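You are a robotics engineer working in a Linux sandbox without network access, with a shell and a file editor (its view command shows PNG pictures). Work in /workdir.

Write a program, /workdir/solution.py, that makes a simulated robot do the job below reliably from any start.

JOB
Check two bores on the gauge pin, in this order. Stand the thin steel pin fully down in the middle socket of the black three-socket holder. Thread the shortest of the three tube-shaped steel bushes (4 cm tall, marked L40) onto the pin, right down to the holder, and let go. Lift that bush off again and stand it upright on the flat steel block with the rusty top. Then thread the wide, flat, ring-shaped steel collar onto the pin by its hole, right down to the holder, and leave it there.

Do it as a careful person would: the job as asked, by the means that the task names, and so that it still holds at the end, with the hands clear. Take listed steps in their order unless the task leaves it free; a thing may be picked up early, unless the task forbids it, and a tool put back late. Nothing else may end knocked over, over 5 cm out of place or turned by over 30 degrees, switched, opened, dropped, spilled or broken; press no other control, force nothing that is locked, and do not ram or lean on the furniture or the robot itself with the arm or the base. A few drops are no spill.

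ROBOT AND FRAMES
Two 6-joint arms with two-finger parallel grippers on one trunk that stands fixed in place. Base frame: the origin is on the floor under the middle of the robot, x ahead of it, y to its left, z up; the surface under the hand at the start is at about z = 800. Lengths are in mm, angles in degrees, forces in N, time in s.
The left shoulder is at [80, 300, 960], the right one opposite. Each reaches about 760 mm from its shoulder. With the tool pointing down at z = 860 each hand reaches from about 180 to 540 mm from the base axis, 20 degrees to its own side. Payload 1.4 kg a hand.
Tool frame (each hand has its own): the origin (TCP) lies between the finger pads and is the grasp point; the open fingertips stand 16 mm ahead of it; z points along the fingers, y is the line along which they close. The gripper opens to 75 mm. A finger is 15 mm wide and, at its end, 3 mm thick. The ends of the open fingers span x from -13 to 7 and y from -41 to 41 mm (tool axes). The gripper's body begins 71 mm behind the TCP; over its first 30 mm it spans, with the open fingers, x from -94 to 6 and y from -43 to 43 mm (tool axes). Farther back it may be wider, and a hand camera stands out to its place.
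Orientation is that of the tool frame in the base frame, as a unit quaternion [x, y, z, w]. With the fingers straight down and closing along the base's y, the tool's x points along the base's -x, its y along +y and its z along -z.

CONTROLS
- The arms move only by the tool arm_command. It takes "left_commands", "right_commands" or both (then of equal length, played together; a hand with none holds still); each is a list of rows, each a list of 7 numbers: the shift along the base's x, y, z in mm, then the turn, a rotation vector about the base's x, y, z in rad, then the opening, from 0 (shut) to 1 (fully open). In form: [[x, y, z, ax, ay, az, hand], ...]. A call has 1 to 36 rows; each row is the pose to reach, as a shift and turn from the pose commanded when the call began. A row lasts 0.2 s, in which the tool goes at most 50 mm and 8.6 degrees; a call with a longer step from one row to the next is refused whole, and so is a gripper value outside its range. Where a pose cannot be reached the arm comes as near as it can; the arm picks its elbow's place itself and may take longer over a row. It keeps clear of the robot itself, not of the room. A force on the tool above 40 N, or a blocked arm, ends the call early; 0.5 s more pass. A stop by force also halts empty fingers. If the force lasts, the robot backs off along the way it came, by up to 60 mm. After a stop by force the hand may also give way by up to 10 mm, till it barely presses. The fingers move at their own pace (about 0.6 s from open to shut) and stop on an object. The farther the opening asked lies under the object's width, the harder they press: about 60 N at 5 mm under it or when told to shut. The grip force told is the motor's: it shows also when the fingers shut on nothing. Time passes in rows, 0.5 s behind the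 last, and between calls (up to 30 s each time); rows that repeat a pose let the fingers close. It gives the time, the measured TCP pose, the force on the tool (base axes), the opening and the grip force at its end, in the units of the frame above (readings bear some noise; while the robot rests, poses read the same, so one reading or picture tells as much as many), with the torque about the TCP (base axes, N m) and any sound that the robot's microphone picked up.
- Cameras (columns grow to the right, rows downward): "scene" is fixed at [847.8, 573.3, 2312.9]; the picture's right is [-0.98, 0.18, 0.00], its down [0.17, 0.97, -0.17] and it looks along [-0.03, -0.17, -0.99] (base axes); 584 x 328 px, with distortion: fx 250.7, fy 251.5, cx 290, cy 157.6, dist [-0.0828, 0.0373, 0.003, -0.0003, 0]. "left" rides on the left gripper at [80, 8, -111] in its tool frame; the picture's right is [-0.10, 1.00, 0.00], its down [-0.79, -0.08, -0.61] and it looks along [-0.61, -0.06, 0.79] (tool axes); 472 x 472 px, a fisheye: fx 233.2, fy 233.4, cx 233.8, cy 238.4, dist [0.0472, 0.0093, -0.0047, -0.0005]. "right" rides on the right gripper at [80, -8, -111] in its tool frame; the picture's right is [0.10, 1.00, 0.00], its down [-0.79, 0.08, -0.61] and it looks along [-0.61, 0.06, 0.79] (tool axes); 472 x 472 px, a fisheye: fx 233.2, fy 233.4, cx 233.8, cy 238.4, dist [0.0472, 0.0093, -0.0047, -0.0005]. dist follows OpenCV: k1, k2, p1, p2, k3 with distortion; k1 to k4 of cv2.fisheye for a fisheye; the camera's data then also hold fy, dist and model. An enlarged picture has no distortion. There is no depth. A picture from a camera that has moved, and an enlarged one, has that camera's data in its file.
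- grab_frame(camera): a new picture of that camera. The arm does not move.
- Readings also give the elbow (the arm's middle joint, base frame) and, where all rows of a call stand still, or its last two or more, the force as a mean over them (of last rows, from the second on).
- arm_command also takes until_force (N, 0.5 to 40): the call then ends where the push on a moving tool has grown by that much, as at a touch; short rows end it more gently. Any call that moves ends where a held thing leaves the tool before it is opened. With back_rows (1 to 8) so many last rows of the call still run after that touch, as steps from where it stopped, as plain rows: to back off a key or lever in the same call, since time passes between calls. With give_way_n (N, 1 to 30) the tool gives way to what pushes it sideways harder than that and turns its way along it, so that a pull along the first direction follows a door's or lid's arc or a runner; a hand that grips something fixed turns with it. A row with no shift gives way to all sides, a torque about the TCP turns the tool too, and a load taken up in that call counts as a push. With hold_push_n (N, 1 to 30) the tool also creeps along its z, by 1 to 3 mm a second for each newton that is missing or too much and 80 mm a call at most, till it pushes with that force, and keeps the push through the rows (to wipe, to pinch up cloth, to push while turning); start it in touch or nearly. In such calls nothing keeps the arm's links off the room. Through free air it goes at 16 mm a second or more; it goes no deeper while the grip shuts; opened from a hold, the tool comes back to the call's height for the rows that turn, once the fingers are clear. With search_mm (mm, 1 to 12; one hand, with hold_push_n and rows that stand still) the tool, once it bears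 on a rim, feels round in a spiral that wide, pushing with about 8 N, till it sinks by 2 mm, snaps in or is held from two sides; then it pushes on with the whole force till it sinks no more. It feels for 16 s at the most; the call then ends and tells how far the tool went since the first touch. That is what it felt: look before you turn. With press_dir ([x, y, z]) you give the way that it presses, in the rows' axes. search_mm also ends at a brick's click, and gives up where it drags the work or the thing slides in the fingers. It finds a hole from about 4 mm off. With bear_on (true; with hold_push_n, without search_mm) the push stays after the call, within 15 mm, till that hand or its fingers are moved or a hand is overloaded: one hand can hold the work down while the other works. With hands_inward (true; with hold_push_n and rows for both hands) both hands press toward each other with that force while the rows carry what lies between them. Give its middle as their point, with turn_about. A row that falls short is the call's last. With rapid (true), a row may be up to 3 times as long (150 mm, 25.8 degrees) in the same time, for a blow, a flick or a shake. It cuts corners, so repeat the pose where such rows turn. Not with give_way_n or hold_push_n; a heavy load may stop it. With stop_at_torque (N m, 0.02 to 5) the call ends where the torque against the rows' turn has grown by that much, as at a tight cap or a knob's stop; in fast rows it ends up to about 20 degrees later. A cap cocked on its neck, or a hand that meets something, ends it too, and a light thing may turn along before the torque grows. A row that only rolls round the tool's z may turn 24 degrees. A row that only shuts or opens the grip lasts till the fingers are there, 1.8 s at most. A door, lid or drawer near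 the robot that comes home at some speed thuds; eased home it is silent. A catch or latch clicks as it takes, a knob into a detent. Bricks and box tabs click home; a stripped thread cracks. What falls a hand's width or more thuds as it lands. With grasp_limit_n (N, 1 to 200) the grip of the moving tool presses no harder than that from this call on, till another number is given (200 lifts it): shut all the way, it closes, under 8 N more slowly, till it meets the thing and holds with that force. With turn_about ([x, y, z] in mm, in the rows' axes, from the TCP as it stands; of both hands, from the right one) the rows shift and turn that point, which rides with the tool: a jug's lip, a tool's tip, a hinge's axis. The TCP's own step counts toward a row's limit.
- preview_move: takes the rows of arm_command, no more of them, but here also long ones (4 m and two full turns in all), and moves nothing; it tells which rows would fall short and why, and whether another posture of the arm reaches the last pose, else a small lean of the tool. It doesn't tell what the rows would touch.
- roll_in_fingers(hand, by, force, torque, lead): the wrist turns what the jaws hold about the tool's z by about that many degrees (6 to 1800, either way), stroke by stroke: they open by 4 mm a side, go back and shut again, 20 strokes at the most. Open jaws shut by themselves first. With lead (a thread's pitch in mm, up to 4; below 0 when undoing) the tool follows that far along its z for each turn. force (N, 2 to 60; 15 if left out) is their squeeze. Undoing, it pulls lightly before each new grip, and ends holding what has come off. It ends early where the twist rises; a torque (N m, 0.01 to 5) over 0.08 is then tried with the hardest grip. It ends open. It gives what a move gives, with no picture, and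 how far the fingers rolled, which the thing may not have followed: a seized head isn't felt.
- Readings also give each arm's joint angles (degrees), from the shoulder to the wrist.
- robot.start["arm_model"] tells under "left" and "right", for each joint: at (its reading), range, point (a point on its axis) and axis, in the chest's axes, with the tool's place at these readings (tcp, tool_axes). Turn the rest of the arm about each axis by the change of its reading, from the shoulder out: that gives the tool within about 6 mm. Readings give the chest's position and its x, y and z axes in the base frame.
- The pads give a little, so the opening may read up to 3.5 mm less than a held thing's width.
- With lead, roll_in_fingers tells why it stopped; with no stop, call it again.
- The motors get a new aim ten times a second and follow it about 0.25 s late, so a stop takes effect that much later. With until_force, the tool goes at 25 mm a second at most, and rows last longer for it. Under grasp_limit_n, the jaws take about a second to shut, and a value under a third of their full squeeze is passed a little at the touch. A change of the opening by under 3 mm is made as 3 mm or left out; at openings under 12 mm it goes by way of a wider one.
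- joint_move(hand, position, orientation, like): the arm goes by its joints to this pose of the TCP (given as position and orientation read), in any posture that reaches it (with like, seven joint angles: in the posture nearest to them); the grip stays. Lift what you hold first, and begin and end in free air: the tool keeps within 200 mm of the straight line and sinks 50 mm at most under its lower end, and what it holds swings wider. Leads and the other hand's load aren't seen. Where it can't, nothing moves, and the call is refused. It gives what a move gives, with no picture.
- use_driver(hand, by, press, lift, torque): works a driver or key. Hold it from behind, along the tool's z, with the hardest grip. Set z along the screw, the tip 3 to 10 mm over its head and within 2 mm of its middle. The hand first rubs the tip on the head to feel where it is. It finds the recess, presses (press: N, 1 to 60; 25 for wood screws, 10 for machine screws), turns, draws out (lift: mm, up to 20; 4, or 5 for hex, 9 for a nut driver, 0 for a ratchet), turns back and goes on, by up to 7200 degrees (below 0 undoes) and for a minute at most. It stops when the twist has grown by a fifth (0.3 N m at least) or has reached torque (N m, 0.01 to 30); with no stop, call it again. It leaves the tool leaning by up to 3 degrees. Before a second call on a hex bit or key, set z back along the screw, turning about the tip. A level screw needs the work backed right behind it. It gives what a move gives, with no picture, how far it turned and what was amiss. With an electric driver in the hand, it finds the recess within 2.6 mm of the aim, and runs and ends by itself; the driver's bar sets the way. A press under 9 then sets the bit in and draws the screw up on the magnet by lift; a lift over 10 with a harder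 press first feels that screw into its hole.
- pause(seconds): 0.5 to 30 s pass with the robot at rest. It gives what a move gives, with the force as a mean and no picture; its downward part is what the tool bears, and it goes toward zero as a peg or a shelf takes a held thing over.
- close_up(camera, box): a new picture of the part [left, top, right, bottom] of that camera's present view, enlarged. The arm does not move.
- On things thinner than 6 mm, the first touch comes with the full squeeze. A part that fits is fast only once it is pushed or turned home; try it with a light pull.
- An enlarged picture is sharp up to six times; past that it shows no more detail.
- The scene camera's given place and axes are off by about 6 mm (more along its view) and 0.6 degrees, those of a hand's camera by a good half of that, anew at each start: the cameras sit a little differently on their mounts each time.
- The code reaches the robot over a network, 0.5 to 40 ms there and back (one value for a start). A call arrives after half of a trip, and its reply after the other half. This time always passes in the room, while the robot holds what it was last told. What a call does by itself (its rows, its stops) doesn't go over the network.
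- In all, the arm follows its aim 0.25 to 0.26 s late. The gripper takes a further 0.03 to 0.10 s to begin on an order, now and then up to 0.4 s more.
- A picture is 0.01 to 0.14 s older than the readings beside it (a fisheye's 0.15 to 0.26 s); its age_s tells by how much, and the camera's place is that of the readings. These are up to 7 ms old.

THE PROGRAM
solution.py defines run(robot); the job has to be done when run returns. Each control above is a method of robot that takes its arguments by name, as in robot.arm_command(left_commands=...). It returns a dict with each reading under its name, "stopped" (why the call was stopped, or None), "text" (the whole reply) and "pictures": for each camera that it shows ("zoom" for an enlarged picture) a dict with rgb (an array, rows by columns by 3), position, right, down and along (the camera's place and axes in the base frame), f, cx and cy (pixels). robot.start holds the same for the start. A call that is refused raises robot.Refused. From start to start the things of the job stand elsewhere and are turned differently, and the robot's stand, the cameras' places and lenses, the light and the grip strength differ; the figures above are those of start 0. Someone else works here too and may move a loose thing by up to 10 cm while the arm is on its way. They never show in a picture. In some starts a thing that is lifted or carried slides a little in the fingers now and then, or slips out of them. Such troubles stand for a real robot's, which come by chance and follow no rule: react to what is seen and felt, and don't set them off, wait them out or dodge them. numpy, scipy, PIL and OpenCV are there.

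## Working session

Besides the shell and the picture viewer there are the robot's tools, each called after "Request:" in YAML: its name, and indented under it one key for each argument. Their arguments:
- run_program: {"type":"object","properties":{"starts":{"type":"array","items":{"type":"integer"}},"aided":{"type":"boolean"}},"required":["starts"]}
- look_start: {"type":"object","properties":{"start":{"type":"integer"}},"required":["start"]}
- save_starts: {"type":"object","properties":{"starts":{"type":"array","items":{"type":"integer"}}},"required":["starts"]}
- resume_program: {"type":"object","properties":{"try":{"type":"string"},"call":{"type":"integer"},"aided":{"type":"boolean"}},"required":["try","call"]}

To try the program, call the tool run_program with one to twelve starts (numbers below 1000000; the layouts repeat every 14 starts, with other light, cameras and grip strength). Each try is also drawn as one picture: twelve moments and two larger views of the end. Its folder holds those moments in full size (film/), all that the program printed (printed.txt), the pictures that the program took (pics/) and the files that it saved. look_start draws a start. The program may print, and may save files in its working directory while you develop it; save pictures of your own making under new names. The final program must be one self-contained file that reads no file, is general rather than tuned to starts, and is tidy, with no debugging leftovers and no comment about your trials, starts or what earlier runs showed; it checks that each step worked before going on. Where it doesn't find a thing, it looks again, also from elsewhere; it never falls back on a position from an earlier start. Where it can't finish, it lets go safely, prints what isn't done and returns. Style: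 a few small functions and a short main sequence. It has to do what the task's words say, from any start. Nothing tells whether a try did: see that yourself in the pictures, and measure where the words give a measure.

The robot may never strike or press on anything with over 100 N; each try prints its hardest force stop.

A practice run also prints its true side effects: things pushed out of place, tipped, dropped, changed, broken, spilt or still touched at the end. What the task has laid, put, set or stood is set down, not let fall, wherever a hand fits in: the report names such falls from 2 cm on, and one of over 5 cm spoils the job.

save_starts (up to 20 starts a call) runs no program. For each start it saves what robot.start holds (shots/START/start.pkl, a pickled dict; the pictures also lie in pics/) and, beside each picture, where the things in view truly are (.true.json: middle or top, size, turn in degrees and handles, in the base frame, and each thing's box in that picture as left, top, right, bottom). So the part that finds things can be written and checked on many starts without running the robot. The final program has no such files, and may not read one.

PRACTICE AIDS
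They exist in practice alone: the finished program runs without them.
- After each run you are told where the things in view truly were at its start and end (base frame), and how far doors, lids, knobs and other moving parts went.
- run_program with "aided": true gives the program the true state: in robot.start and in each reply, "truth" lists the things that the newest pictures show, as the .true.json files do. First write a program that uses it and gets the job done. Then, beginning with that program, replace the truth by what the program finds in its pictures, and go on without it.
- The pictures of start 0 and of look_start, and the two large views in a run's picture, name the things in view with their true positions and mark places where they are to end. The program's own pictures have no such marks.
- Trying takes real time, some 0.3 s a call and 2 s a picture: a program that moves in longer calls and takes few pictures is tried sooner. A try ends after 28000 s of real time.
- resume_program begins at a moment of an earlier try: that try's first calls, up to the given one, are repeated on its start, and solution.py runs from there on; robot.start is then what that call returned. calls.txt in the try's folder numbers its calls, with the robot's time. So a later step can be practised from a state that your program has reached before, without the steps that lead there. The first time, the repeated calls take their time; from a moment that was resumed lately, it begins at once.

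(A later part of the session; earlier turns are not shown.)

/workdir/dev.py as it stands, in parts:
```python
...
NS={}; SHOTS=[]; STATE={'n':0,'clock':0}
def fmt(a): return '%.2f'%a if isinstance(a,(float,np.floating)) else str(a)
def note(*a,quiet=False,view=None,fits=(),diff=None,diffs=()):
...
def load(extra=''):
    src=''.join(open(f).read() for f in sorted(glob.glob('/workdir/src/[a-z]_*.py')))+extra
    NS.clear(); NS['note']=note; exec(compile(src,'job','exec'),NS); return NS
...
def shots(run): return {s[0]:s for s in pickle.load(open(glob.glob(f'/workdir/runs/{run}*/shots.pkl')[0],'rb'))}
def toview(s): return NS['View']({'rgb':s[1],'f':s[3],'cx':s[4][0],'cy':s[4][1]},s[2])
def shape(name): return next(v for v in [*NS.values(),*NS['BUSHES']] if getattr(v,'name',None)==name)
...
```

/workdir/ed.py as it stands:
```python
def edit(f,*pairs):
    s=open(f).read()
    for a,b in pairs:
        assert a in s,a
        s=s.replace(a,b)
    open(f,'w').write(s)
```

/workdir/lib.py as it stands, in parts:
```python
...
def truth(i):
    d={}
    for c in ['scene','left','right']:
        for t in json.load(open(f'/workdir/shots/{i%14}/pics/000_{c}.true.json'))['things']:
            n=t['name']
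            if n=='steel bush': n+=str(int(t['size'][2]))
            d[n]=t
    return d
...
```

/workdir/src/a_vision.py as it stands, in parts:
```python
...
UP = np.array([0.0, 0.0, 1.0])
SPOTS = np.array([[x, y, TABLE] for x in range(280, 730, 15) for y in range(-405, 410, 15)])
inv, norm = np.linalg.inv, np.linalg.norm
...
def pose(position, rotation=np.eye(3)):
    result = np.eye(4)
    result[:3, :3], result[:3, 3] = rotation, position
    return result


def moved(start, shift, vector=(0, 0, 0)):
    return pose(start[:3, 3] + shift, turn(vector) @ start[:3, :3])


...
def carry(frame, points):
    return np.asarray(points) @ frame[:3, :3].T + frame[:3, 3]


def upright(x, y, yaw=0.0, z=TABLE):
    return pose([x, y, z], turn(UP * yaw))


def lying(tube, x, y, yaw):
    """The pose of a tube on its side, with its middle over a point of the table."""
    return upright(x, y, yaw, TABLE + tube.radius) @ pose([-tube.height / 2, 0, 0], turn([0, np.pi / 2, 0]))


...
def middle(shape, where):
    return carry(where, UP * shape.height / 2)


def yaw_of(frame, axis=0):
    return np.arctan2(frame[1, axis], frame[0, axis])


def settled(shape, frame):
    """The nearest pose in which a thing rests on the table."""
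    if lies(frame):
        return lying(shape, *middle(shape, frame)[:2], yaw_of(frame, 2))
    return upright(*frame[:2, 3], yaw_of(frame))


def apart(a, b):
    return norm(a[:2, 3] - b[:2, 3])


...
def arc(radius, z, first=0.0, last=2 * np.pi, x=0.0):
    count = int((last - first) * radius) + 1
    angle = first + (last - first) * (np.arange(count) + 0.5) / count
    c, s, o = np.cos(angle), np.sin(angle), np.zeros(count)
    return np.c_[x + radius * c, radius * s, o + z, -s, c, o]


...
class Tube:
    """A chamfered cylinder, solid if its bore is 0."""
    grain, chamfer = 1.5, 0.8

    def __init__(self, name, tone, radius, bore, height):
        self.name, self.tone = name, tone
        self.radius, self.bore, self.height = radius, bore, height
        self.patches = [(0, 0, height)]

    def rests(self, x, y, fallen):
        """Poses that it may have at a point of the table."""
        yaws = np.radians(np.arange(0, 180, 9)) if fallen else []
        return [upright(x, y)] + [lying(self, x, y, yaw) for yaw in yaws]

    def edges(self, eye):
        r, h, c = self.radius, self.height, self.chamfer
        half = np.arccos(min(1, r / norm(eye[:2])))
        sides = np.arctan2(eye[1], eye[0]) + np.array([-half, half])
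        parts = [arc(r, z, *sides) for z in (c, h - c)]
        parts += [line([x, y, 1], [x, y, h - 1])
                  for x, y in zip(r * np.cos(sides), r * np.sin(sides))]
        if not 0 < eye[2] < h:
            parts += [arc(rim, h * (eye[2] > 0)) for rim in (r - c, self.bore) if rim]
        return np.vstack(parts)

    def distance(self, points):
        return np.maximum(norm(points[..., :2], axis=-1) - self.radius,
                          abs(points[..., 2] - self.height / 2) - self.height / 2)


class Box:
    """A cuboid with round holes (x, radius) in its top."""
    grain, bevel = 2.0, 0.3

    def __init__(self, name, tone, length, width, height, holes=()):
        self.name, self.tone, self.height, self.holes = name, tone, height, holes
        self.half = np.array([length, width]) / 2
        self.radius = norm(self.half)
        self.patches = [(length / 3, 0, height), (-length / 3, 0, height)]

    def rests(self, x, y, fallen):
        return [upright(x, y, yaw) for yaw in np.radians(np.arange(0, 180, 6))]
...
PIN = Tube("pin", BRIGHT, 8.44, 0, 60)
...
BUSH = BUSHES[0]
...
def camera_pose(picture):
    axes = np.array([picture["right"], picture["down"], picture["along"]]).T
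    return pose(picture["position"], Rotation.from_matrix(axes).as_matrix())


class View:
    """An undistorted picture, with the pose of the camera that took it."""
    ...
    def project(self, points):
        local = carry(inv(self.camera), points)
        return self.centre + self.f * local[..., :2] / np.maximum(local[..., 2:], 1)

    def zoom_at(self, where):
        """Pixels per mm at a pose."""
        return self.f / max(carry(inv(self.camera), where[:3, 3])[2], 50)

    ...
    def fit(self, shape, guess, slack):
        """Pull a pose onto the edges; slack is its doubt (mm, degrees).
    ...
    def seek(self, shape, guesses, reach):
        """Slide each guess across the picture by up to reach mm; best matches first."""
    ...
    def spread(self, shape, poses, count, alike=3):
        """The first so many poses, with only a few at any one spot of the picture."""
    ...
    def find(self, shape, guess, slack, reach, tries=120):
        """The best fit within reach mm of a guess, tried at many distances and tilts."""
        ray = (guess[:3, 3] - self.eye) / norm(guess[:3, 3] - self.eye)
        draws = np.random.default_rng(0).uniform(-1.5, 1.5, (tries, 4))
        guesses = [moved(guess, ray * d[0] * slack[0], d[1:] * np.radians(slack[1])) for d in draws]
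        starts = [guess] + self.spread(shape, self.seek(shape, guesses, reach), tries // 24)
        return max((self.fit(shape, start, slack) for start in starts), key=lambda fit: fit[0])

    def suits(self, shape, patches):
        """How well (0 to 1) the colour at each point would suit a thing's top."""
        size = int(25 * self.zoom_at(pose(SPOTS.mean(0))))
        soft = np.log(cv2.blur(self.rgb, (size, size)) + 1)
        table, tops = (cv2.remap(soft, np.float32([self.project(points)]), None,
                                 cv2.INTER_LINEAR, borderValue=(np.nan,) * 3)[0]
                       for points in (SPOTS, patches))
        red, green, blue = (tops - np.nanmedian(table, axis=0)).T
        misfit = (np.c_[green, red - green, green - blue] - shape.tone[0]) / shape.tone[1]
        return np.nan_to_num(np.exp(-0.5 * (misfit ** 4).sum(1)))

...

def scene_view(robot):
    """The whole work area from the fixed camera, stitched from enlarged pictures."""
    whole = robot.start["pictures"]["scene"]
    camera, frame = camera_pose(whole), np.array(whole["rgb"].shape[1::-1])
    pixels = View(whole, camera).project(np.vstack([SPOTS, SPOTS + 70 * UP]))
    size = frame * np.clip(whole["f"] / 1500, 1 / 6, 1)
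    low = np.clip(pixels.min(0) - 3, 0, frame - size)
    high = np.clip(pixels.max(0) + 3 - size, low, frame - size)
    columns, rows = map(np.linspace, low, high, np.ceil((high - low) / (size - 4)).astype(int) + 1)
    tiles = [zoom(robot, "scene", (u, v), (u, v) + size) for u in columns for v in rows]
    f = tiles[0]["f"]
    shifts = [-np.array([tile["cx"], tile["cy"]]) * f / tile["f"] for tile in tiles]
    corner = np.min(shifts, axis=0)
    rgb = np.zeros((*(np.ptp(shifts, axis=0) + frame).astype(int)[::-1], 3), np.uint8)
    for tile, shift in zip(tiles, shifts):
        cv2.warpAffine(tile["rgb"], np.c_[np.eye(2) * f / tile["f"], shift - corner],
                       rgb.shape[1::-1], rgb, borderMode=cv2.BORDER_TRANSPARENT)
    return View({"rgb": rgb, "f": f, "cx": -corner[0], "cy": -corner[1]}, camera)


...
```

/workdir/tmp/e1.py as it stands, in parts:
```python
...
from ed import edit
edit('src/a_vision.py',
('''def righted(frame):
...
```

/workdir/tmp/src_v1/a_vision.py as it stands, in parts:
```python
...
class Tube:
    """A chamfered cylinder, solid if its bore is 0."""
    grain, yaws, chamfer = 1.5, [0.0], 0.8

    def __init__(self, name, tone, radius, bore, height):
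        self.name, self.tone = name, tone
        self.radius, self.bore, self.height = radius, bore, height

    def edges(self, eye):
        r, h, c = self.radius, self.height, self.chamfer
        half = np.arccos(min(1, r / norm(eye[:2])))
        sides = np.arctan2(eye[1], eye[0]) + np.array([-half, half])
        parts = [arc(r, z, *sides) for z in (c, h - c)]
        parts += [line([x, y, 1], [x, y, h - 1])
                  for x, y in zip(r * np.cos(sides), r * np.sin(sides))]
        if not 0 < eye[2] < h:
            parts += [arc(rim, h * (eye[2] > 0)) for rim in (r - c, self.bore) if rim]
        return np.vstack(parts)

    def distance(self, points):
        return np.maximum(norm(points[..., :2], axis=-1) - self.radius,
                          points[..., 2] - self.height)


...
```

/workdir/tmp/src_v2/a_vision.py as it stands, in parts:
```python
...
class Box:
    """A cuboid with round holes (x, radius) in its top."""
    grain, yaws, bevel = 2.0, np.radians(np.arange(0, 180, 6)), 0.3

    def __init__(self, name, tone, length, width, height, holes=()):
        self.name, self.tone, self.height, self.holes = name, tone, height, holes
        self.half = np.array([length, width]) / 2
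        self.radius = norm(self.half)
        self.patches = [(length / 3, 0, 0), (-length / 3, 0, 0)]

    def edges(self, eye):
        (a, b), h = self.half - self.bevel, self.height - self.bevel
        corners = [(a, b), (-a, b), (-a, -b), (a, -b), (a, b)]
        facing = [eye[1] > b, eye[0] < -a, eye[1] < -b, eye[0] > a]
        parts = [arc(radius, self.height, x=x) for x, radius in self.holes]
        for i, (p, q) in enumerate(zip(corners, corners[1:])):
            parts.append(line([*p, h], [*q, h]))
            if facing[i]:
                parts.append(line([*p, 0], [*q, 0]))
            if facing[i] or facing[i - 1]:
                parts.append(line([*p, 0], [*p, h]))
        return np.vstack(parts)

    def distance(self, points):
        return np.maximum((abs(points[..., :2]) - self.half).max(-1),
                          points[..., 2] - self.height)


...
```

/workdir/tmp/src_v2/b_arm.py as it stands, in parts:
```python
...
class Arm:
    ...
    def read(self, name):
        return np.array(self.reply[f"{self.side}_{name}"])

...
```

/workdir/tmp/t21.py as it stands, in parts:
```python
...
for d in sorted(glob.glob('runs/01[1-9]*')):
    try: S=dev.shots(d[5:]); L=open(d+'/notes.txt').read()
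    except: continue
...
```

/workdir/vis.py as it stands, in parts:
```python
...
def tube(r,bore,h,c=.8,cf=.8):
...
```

View /workdir/tmp/a.png

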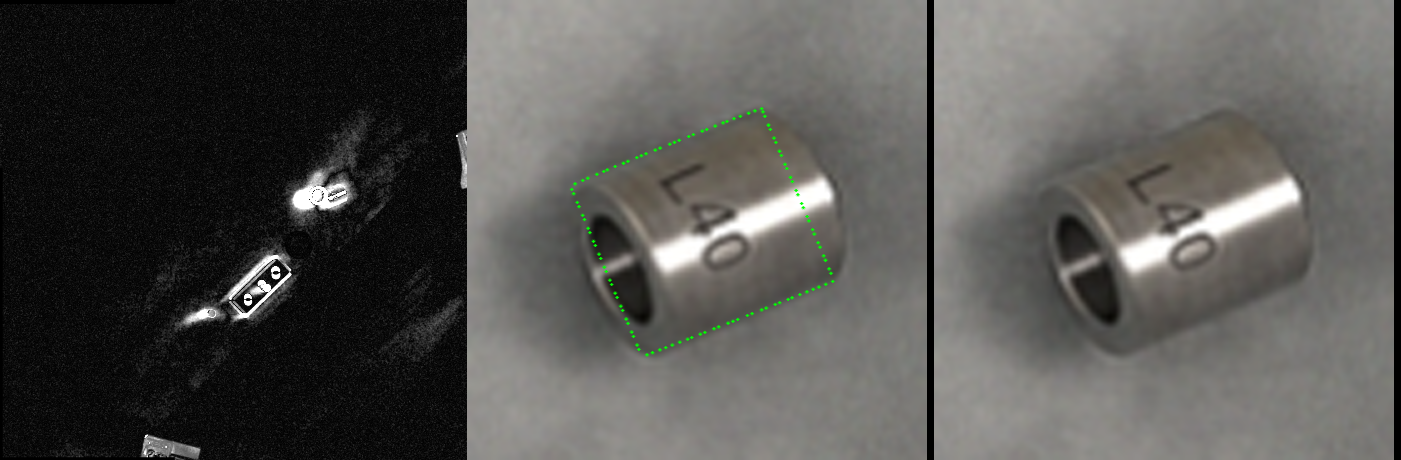

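```bash
cd /workdir; cat > tmp/e2.py <<'E'
import sys; sys.path.insert(0,'/workdir')
from ed import edit
edit('src/a_vision.py',
('''
    def rests(self, x, y, fallen):
        """Poses that it may have at a point of the table."""
        yaws = np.radians(np.arange(0, 180, 9)) if fallen else []
        return [upright(x, y)] + [lying(self, x, y, yaw) for yaw in yaws]
''',''),
('''
    def rests(self, x, y, fallen):
        return [upright(x, y, yaw) for yaw in np.radians(np.arange(0, 180, 6))]
''',''),
('''    grain, chamfer = 1.5, 0.8
''','''    grain, yaws, chamfer = 1.5, [0.0], 0.8
'''),
('''    grain, bevel = 2.0, 0.3
''','''    grain, yaws, bevel = 2.0, np.radians(np.arange(0, 180, 6)), 0.3
'''),
)
s=open('src/a_vision.py').read()
a=s.index('    def suits('); b=s.index('def scene_view')
s=s[:a]+'''    def sample(self, image, points):
        """An image's values at a grid of points, not a number outside of it."""
        return cv2.remap(image, np.float32(self.project(points)), None,
                         cv2.INTER_LINEAR, borderValue=(np.nan,) * 3)

    def suits(self, shape, patches):
        """How well (0 to 1) the colour at each point would suit a thing's top."""
        size = int(25 * self.zoom_at(pose(SPOTS.mean(0))))
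        soft = np.log(cv2.blur(self.rgb, (size, size)) + 1)
        table, tops = (self.sample(soft, [points])[0] for points in (SPOTS, patches))
        red, green, blue = (tops - np.nanmedian(table, axis=0)).T
        misfit = (np.c_[green, red - green, green - blue] - shape.tone[0]) / shape.tone[1]
        return np.nan_to_num(np.exp(-0.5 * (misfit ** 4).sum(1)))

    def hunt(self, shape, guesses, slack):
        """Fits of a thing resting on the table, from guesses up to 35 mm off."""
        for guess in self.spread(shape, self.seek(shape, guesses, 35), 30, 2) if guesses else []:
            ray, drop = guess[:3, 3] - self.eye, (settled(shape, guess) - guess)[2, 3]
            yield self.fit(shape, settled(shape, moved(guess, ray * drop / ray[2])), slack)

    def scan(self, shape, slack):
        """Places on the table where a thing of this shape may stand, with their scores."""
        cells = coarse(SPOTS[self.suits(shape, SPOTS + UP * shape.height) > 0.5])
        guesses = [upright(x, y, yaw) for x, y in cells for yaw in shape.yaws]
        return [(quality * self.suits(shape, carry(where, shape.patches)).mean(), where)
                for quality, where in self.hunt(shape, guesses, slack)]

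    def scan_fallen(self, tube, slack, before):
        """Places where a tube may have come to lie since an earlier view, with their scores.

        There the picture has changed, and its shading runs along the tube.
        """
        change = norm(self.smooth - before.smooth, axis=2)
        change = np.float32(change > 4 * np.median(change) + 2)
        cells = coarse(SPOTS[self.sample(cv2.blur(change, (15, 15)), [SPOTS + UP * tube.radius])[0] > 0.4])
        finds = []
        for yaws in np.radians(np.arange(0, 180, 7.5)).reshape(4, -1):
            guesses = [lying(tube, x, y, yaw) for x, y in cells for yaw in yaws]
            for quality, where in self.hunt(tube, guesses, slack):
                side = carry(where, tube.side(carry(inv(where), self.eye)))
                colour = self.sample(self.smooth, side)
                along, across = (np.mean(np.diff(colour, axis=axis) ** 2) for axis in (0, 1))
                note("fallen", quality, across / along, self.sample(change, side).mean(), middle(tube, where).round(), np.degrees(yaw_of(where, 2)).round(), quiet=quality < 0.4)
                if across > 3 * along and self.sample(change, side).mean() > 0.5:
                    finds.append((quality + 0.2, where))
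        return finds


def coarse(spots):
    return np.unique(np.round(spots[:, :2] / 50) * 50, axis=0)


'''+s[b:]
s=s.replace('''    def distance(self, points):
        return np.maximum(norm(points[..., :2], axis=-1) - self.radius,''','''    def side(self, eye):
        """A grid of points, 1 mm apart, on the side that faces eye."""
        facing = np.arctan2(eye[1], eye[0])
        return np.array([arc(self.radius, z, facing - 1, facing + 1)[:, :3]
                         for z in range(3, self.height - 2)])

    def distance(self, points):
        return np.maximum(norm(points[..., :2], axis=-1) - self.radius,''')
open('src/a_vision.py','w').write(s)
E
python tmp/e2.py
cat > tmp/t31.py <<'E'
import sys,time,pickle,copy; sys.path.insert(0,'/workdir')
import dev,lib; NS=dev.load(); globals().update(NS)
LOG=[]
NS['note']=lambda *a,**k: LOG.append(a)
S=dev.shots('017_start46'); v=dev.toview(S[123]); v0=dev.toview(S[99])
for sh in (BUSH,PIN):
    LOG.clear(); t=time.time(); r=sorted(v.scan_fallen(sh,(10,2),v0),key=lambda f:-f[0]); print(sh.name,time.time()-t)
    for l in sorted(LOG,key=lambda l:-l[1])[:14]: print('  ',*[dev.fmt(x) for x in l])
    for q,w in r[:3]: print('  %.2f'%q,middle(sh,w).round(),np.degrees(yaw_of(w,2)).round())
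S=pickle.load(open('tmp/scenes.pkl','rb'))
for i,p in S.items():
    v=View(p,camera_pose(p)); T=lib.truth(i); o=''
    for sh,nm in ((BUSH,'steel bush40'),(PIN,'gauge pin')):
        # pretend that the standing thing is new
        v0=copy.copy(v); v0.smooth=v.smooth.copy(); c=np.r_[T[nm]['centre'][:2],815]
        u,w=v.project(c).astype(int); m=np.zeros(v.smooth.shape[:2],np.uint8); cv2.circle(m,(int(u),int(w)),70,1,-1)
        v0.smooth[m>0]=np.percentile(v.smooth[m>0],65,axis=0); v0.smooth+=np.random.randn(*v0.smooth.shape).astype('f')*1.7
        LOG.clear(); r=sorted(v.scan_fallen(sh,(10,2),v0),key=lambda f:-f[0])
        L=[l for l in sorted(LOG,key=lambda l:-l[1]) if l[2]>2 and l[3]>.4]
        o+=' | %s '%sh.name+' '.join('%.2f s%.1f c%.2f;'%l[1:4] for l in L[:2])+' best %.2f'%(r[0][0] if r else 0)
    print(i,o)
E
python tmp/t31.py
```

```text
bush L40 4.23447585105896
   fallen 0.65 0.15 0.96 [ 397. -218.  819.] 159.00
   fallen 0.55 8.22 0.96 [ 398. -214.  814.] 70.00
   fallen 0.55 8.24 0.96 [ 398. -214.  814.] 70.00
   fallen 0.53 0.15 0.96 [ 398. -215.  824.] 159.00
   fallen 0.38 0.68 0.97 [ 409. -191.  817.] -8.00
   fallen 0.37 0.60 0.97 [ 408. -197.  818.] 170.00
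   fallen 0.36 0.46 0.33 [ 363. -199.  819.] 159.00
   fallen 0.36 0.55 0.00 [385. -87. 822.] 165.00
   fallen 0.35 0.46 0.32 [ 363. -200.  819.] 162.00
   fallen 0.35 0.47 0.21 [ 420. -111.  816.] 147.00
   fallen 0.34 0.46 0.96 [ 403. -201.  824.] 158.00
   fallen 0.34 0.35 0.94 [ 407. -236.  819.] 144.00
   fallen 0.33 0.28 0.76 [ 435. -231.  819.] 153.00
   fallen 0.33 2.61 0.96 [ 407. -213.  820.] 89.00
  0.75 [ 398. -214.  814.] 70.0
  0.75 [ 398. -214.  814.] 70.0
pin 3.596252679824829
   fallen 0.43 1.82 0.96 [ 387. -223.  809.] 68.00
   fallen 0.42 1.14 0.03 [ 317. -194.  809.] 90.00
   fallen 0.41 3.34 0.96 [ 400. -231.  809.] 81.00
   fallen 0.41 3.37 0.96 [ 400. -231.  809.] 81.00
   fallen 0.40 2.13 0.97 [ 391. -210.  807.] 73.00
   fallen 0.39 0.01 0.78 [ 415. -242.  807.] 158.00
   fallen 0.38 1.70 0.03 [ 317. -365.  808.] 90.00
   fallen 0.38 1.95 0.94 [ 398. -220.  806.] 89.00
   fallen 0.38 1.89 0.97 [ 393. -209.  809.] 68.00
   fallen 0.38 1.17 0.12 [ 317. -283.  809.] 90.00
   fallen 0.38 1.18 0.12 [ 317. -283.  809.] 90.00
   fallen 0.36 1.72 0.03 [ 317. -365.  808.] 91.00
   fallen 0.36 1.34 0.34 [ 317. -243.  809.] 91.00
   fallen 0.36 1.16 0.36 [ 317. -264.  809.] 90.00
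  0.61 [ 400. -231.  809.] 81.0
  0.61 [ 400. -231.  809.] 81.0
  0.39 [ 434. -215.  810.] 81.0
14  | bush L40 0.36 s2.9 c1.00; best 0.00 | pin 0.50 s2.4 c1.00; 0.49 s2.4 c1.00; best 0.65
16  | bush L40 0.25 s2.7 c0.99; 0.25 s2.8 c0.99; best 0.00 | pin 0.38 s2.1 c0.46; 0.38 s2.1 c0.46; best 0.51
18  | bush L40 0.47 s2.3 c0.99; 0.47 s2.2 c0.99; best 0.34 | pin 0.51 s73.1 c0.55; 0.51 s72.0 c0.55; best 0.71
19  | bush L40 0.35 s5.5 c0.54; 0.28 s4.2 c0.56; best 0.55 | pin 0.36 s2.2 c0.77; 0.29 s2.3 c0.49; best 0.00
21  | bush L40 0.19 s2.0 c0.98; 0.14 s2.3 c0.99; best 0.00 | pin 0.20 s2.8 c0.52; 0.19 s3.1 c0.46; best 0.36
22  | bush L40 0.14 s2.3 c0.95; 0.14 s2.3 c0.60; best 0.00 | pin 0.19 s5.7 c0.43; 0.18 s9.2 c0.63; best 0.38
24  | bush L40 0.67 s2.7 c0.55; 0.41 s4.3 c0.99; best 0.61 | pin 0.50 s6.8 c0.95; 0.50 s5.5 c0.99; best 0.70
25  | bush L40  best 0.00 | pin 0.20 s2.3 c1.00; 0.16 s2.2 c0.58; best 0.34
26  | bush L40 0.32 s2.4 c1.00; 0.12 s2.2 c0.59; best 0.00 | pin 0.26 s2.5 c0.98; 0.23 s2.2 c0.73; best 0.41
1  | bush L40 0.30 s2.8 c0.99; 0.27 s3.6 c0.99; best 0.47 | pin 0.34 s2.5 c0.80; 0.33 s2.5 c0.79; best 0.38
3  | bush L40 0.33 s2.4 c0.74; 0.18 s3.3 c0.99; best 0.38 | pin 0.41 s3.1 c0.58; 0.41 s3.1 c0.58; best 0.61
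4  | bush L40 0.19 s2.2 c0.61; best 0.00 | pin 0.27 s2.2 c0.48; 0.13 s4.7 c0.85; best 0.33
5  | bush L40  best 0.00 | pin 0.13 s4.5 c0.65; 0.10 s3.7 c0.50; best 0.33
```

```bash
cd /workdir; cat > tmp/t33.py <<'E'
import sys,glob,re; sys.path.insert(0,'/workdir')
import dev; globals().update(dev.load())
for d in sorted(glob.glob('runs/01[67]*')+glob.glob('runs/020*')):
    try: S=dev.shots(d[5:]); L=open(d+'/notes.txt').read()
    except: continue
    for n,txt in re.findall(r'\[(\d+) \d+s\] survey (.*)',L):
        s=S[int(n)]; v=dev.toview(s); P=dict(s[5])
        if 'holder' not in P or v.rgb.shape[0]<600: continue
        q0,H=v.fit(HOLDER,P['holder'],(3,1)); out=[]
        for sh,h in ((PIN,6),(BUSH,30),(COLLAR,30)):
            shown=Tube('',sh.tone,sh.radius,sh.bore,sh.height+h-30)
            g=H@pose(UP*30); q,w=v.find(shown,g,(2,.5),max(3,sh.bore-8),24)
            out.append('%s %.2f (%.0f)'%(sh.name,q,apart(g,w)))
        print(d[5:],n,'%.2f'%q0,*out,[k for k in ('pin','bush L40') if k not in P],sep='  ')
E
python tmp/t33.py
```

```text
016_start42  12  0.62  pin 0.81 (0)  bush L40 0.24 (6)  collar 0.23 (7)  []
016_start43  12  0.27  pin 0.57 (2)  bush L40 0.17 (8)  collar 0.17 (11)  []
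016_start45  9  0.84  pin 0.37 (1)  bush L40 0.16 (6)  collar 0.15 (4)  []
016_start45  72  0.85  pin 0.79 (0)  bush L40 0.18 (8)  collar 0.15 (12)  ['pin']
017_start42  12  0.62  pin 0.81 (0)  bush L40 0.24 (6)  collar 0.24 (7)  []
017_start42  29  0.62  pin 0.82 (0)  bush L40 0.21 (4)  collar 0.21 (7)  []
017_start42  45  0.61  pin 0.82 (1)  bush L40 0.21 (6)  collar 0.23 (15)  []
017_start42  106  0.64  pin 0.74 (2)  bush L40 0.20 (5)  collar 0.23 (7)  ['pin']
017_start43  12  0.27  pin 0.57 (2)  bush L40 0.17 (8)  collar 0.14 (13)  []
017_start43  73  0.35  pin 0.41 (3)  bush L40 0.21 (8)  collar 0.17 (8)  ['pin']
017_start43  130  0.53  pin 0.10 (7)  bush L40 0.21 (2)  collar 0.17 (7)  ['pin', 'bush L40']
017_start43  142  0.46  pin 0.21 (7)  bush L40 0.31 (3)  collar 0.19 (1)  ['pin']
017_start43  154  0.53  pin 0.10 (7)  bush L40 0.19 (10)  collar 0.17 (12)  ['pin']
017_start43  166  0.53  pin 0.12 (7)  bush L40 0.20 (3)  collar 0.16 (7)  ['pin']
017_start45  9  0.84  pin 0.37 (1)  bush L40 0.16 (6)  collar 0.15 (4)  []
017_start45  78  0.86  pin 0.77 (1)  bush L40 0.19 (7)  collar 0.16 (10)  ['pin']
017_start45  149  0.20  pin 0.22 (5)  bush L40 0.20 (1)  collar 0.23 (10)  ['pin']
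017_start45  163  0.21  pin 0.27 (8)  bush L40 0.22 (1)  collar 0.17 (2)  ['pin']
017_start45  215  0.84  pin 0.76 (0)  bush L40 0.18 (8)  collar 0.17 (11)  ['pin', 'bush L40']
017_start46  12  0.81  pin 0.30 (0)  bush L40 0.22 (8)  collar 0.22 (17)  []
017_start46  75  0.81  pin 0.75 (1)  bush L40 0.24 (8)  collar 0.18 (8)  ['pin']
017_start46  87  0.81  pin 0.75 (1)  bush L40 0.23 (9)  collar 0.21 (3)  ['pin']
017_start46  99  0.80  pin 0.75 (1)  bush L40 0.21 (8)  collar 0.21 (8)  ['pin']
017_start46  123  0.81  pin 0.75 (1)  bush L40 0.24 (9)  collar 0.22 (8)  ['pin']
020_start42  16  0.62  pin 0.82 (1)  bush L40 0.21 (6)  collar 0.19 (7)  []
020_start42  85  0.64  pin 0.75 (2)  bush L40 0.22 (5)  collar 0.20 (6)  ['pin']
020_start42  140  0.67  pin 0.81 (3)  bush L40 0.66 (3)  collar 0.36 (12)  ['pin', 'bush L40']
020_start42  193  0.64  pin 0.78 (2)  bush L40 0.19 (5)  collar 0.20 (7)  ['pin', 'bush L40']
020_start42  213  0.63  pin 0.76 (2)  bush L40 0.20 (5)  collar 0.23 (7)  ['pin', 'bush L40']
020_start43  16  0.28  pin 0.58 (2)  bush L40 0.16 (9)  collar 0.16 (9)  []
020_start43  89  0.30  pin 0.44 (2)  bush L40 0.19 (4)  collar 0.18 (8)  ['pin']
020_start43  139  0.31  pin 0.39 (7)  bush L40 0.74 (9)  collar 0.26 (16)  ['pin', 'bush L40']
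020_start43  196  0.30  pin 0.43 (2)  bush L40 0.20 (8)  collar 0.15 (8)  ['pin', 'bush L40']
020_start47  14  0.78  pin 0.58 (9)  bush L40 0.17 (6)  collar 0.17 (3)  []
020_start47  79  0.78  pin 0.76 (1)  bush L40 0.18 (6)  collar 0.19 (9)  ['pin']
020_start47  135  0.65  pin 0.61 (0)  bush L40 0.64 (1)  collar 0.25 (12)  ['pin', 'bush L40']
020_start47  186  0.76  pin 0.77 (1)  bush L40 0.19 (6)  collar 0.19 (10)  ['pin', 'bush L40']
020_start48  18  0.82  pin 0.27 (0)  bush L40 0.17 (5)  collar 0.19 (3)  []
020_start48  98  0.83  pin 0.79 (1)  bush L40 0.19 (8)  collar 0.17 (8)  ['pin']
020_start48  128  0.83  pin 0.79 (1)  bush L40 0.20 (8)  collar 0.18 (9)  ['pin']
020_start48  184  0.71  pin 0.66 (1)  bush L40 0.65 (1)  collar 0.28 (5)  ['pin', 'bush L40']
020_start48  239  0.83  pin 0.79 (1)  bush L40 0.19 (8)  collar 0.19 (8)  ['pin', 'bush L40']
```

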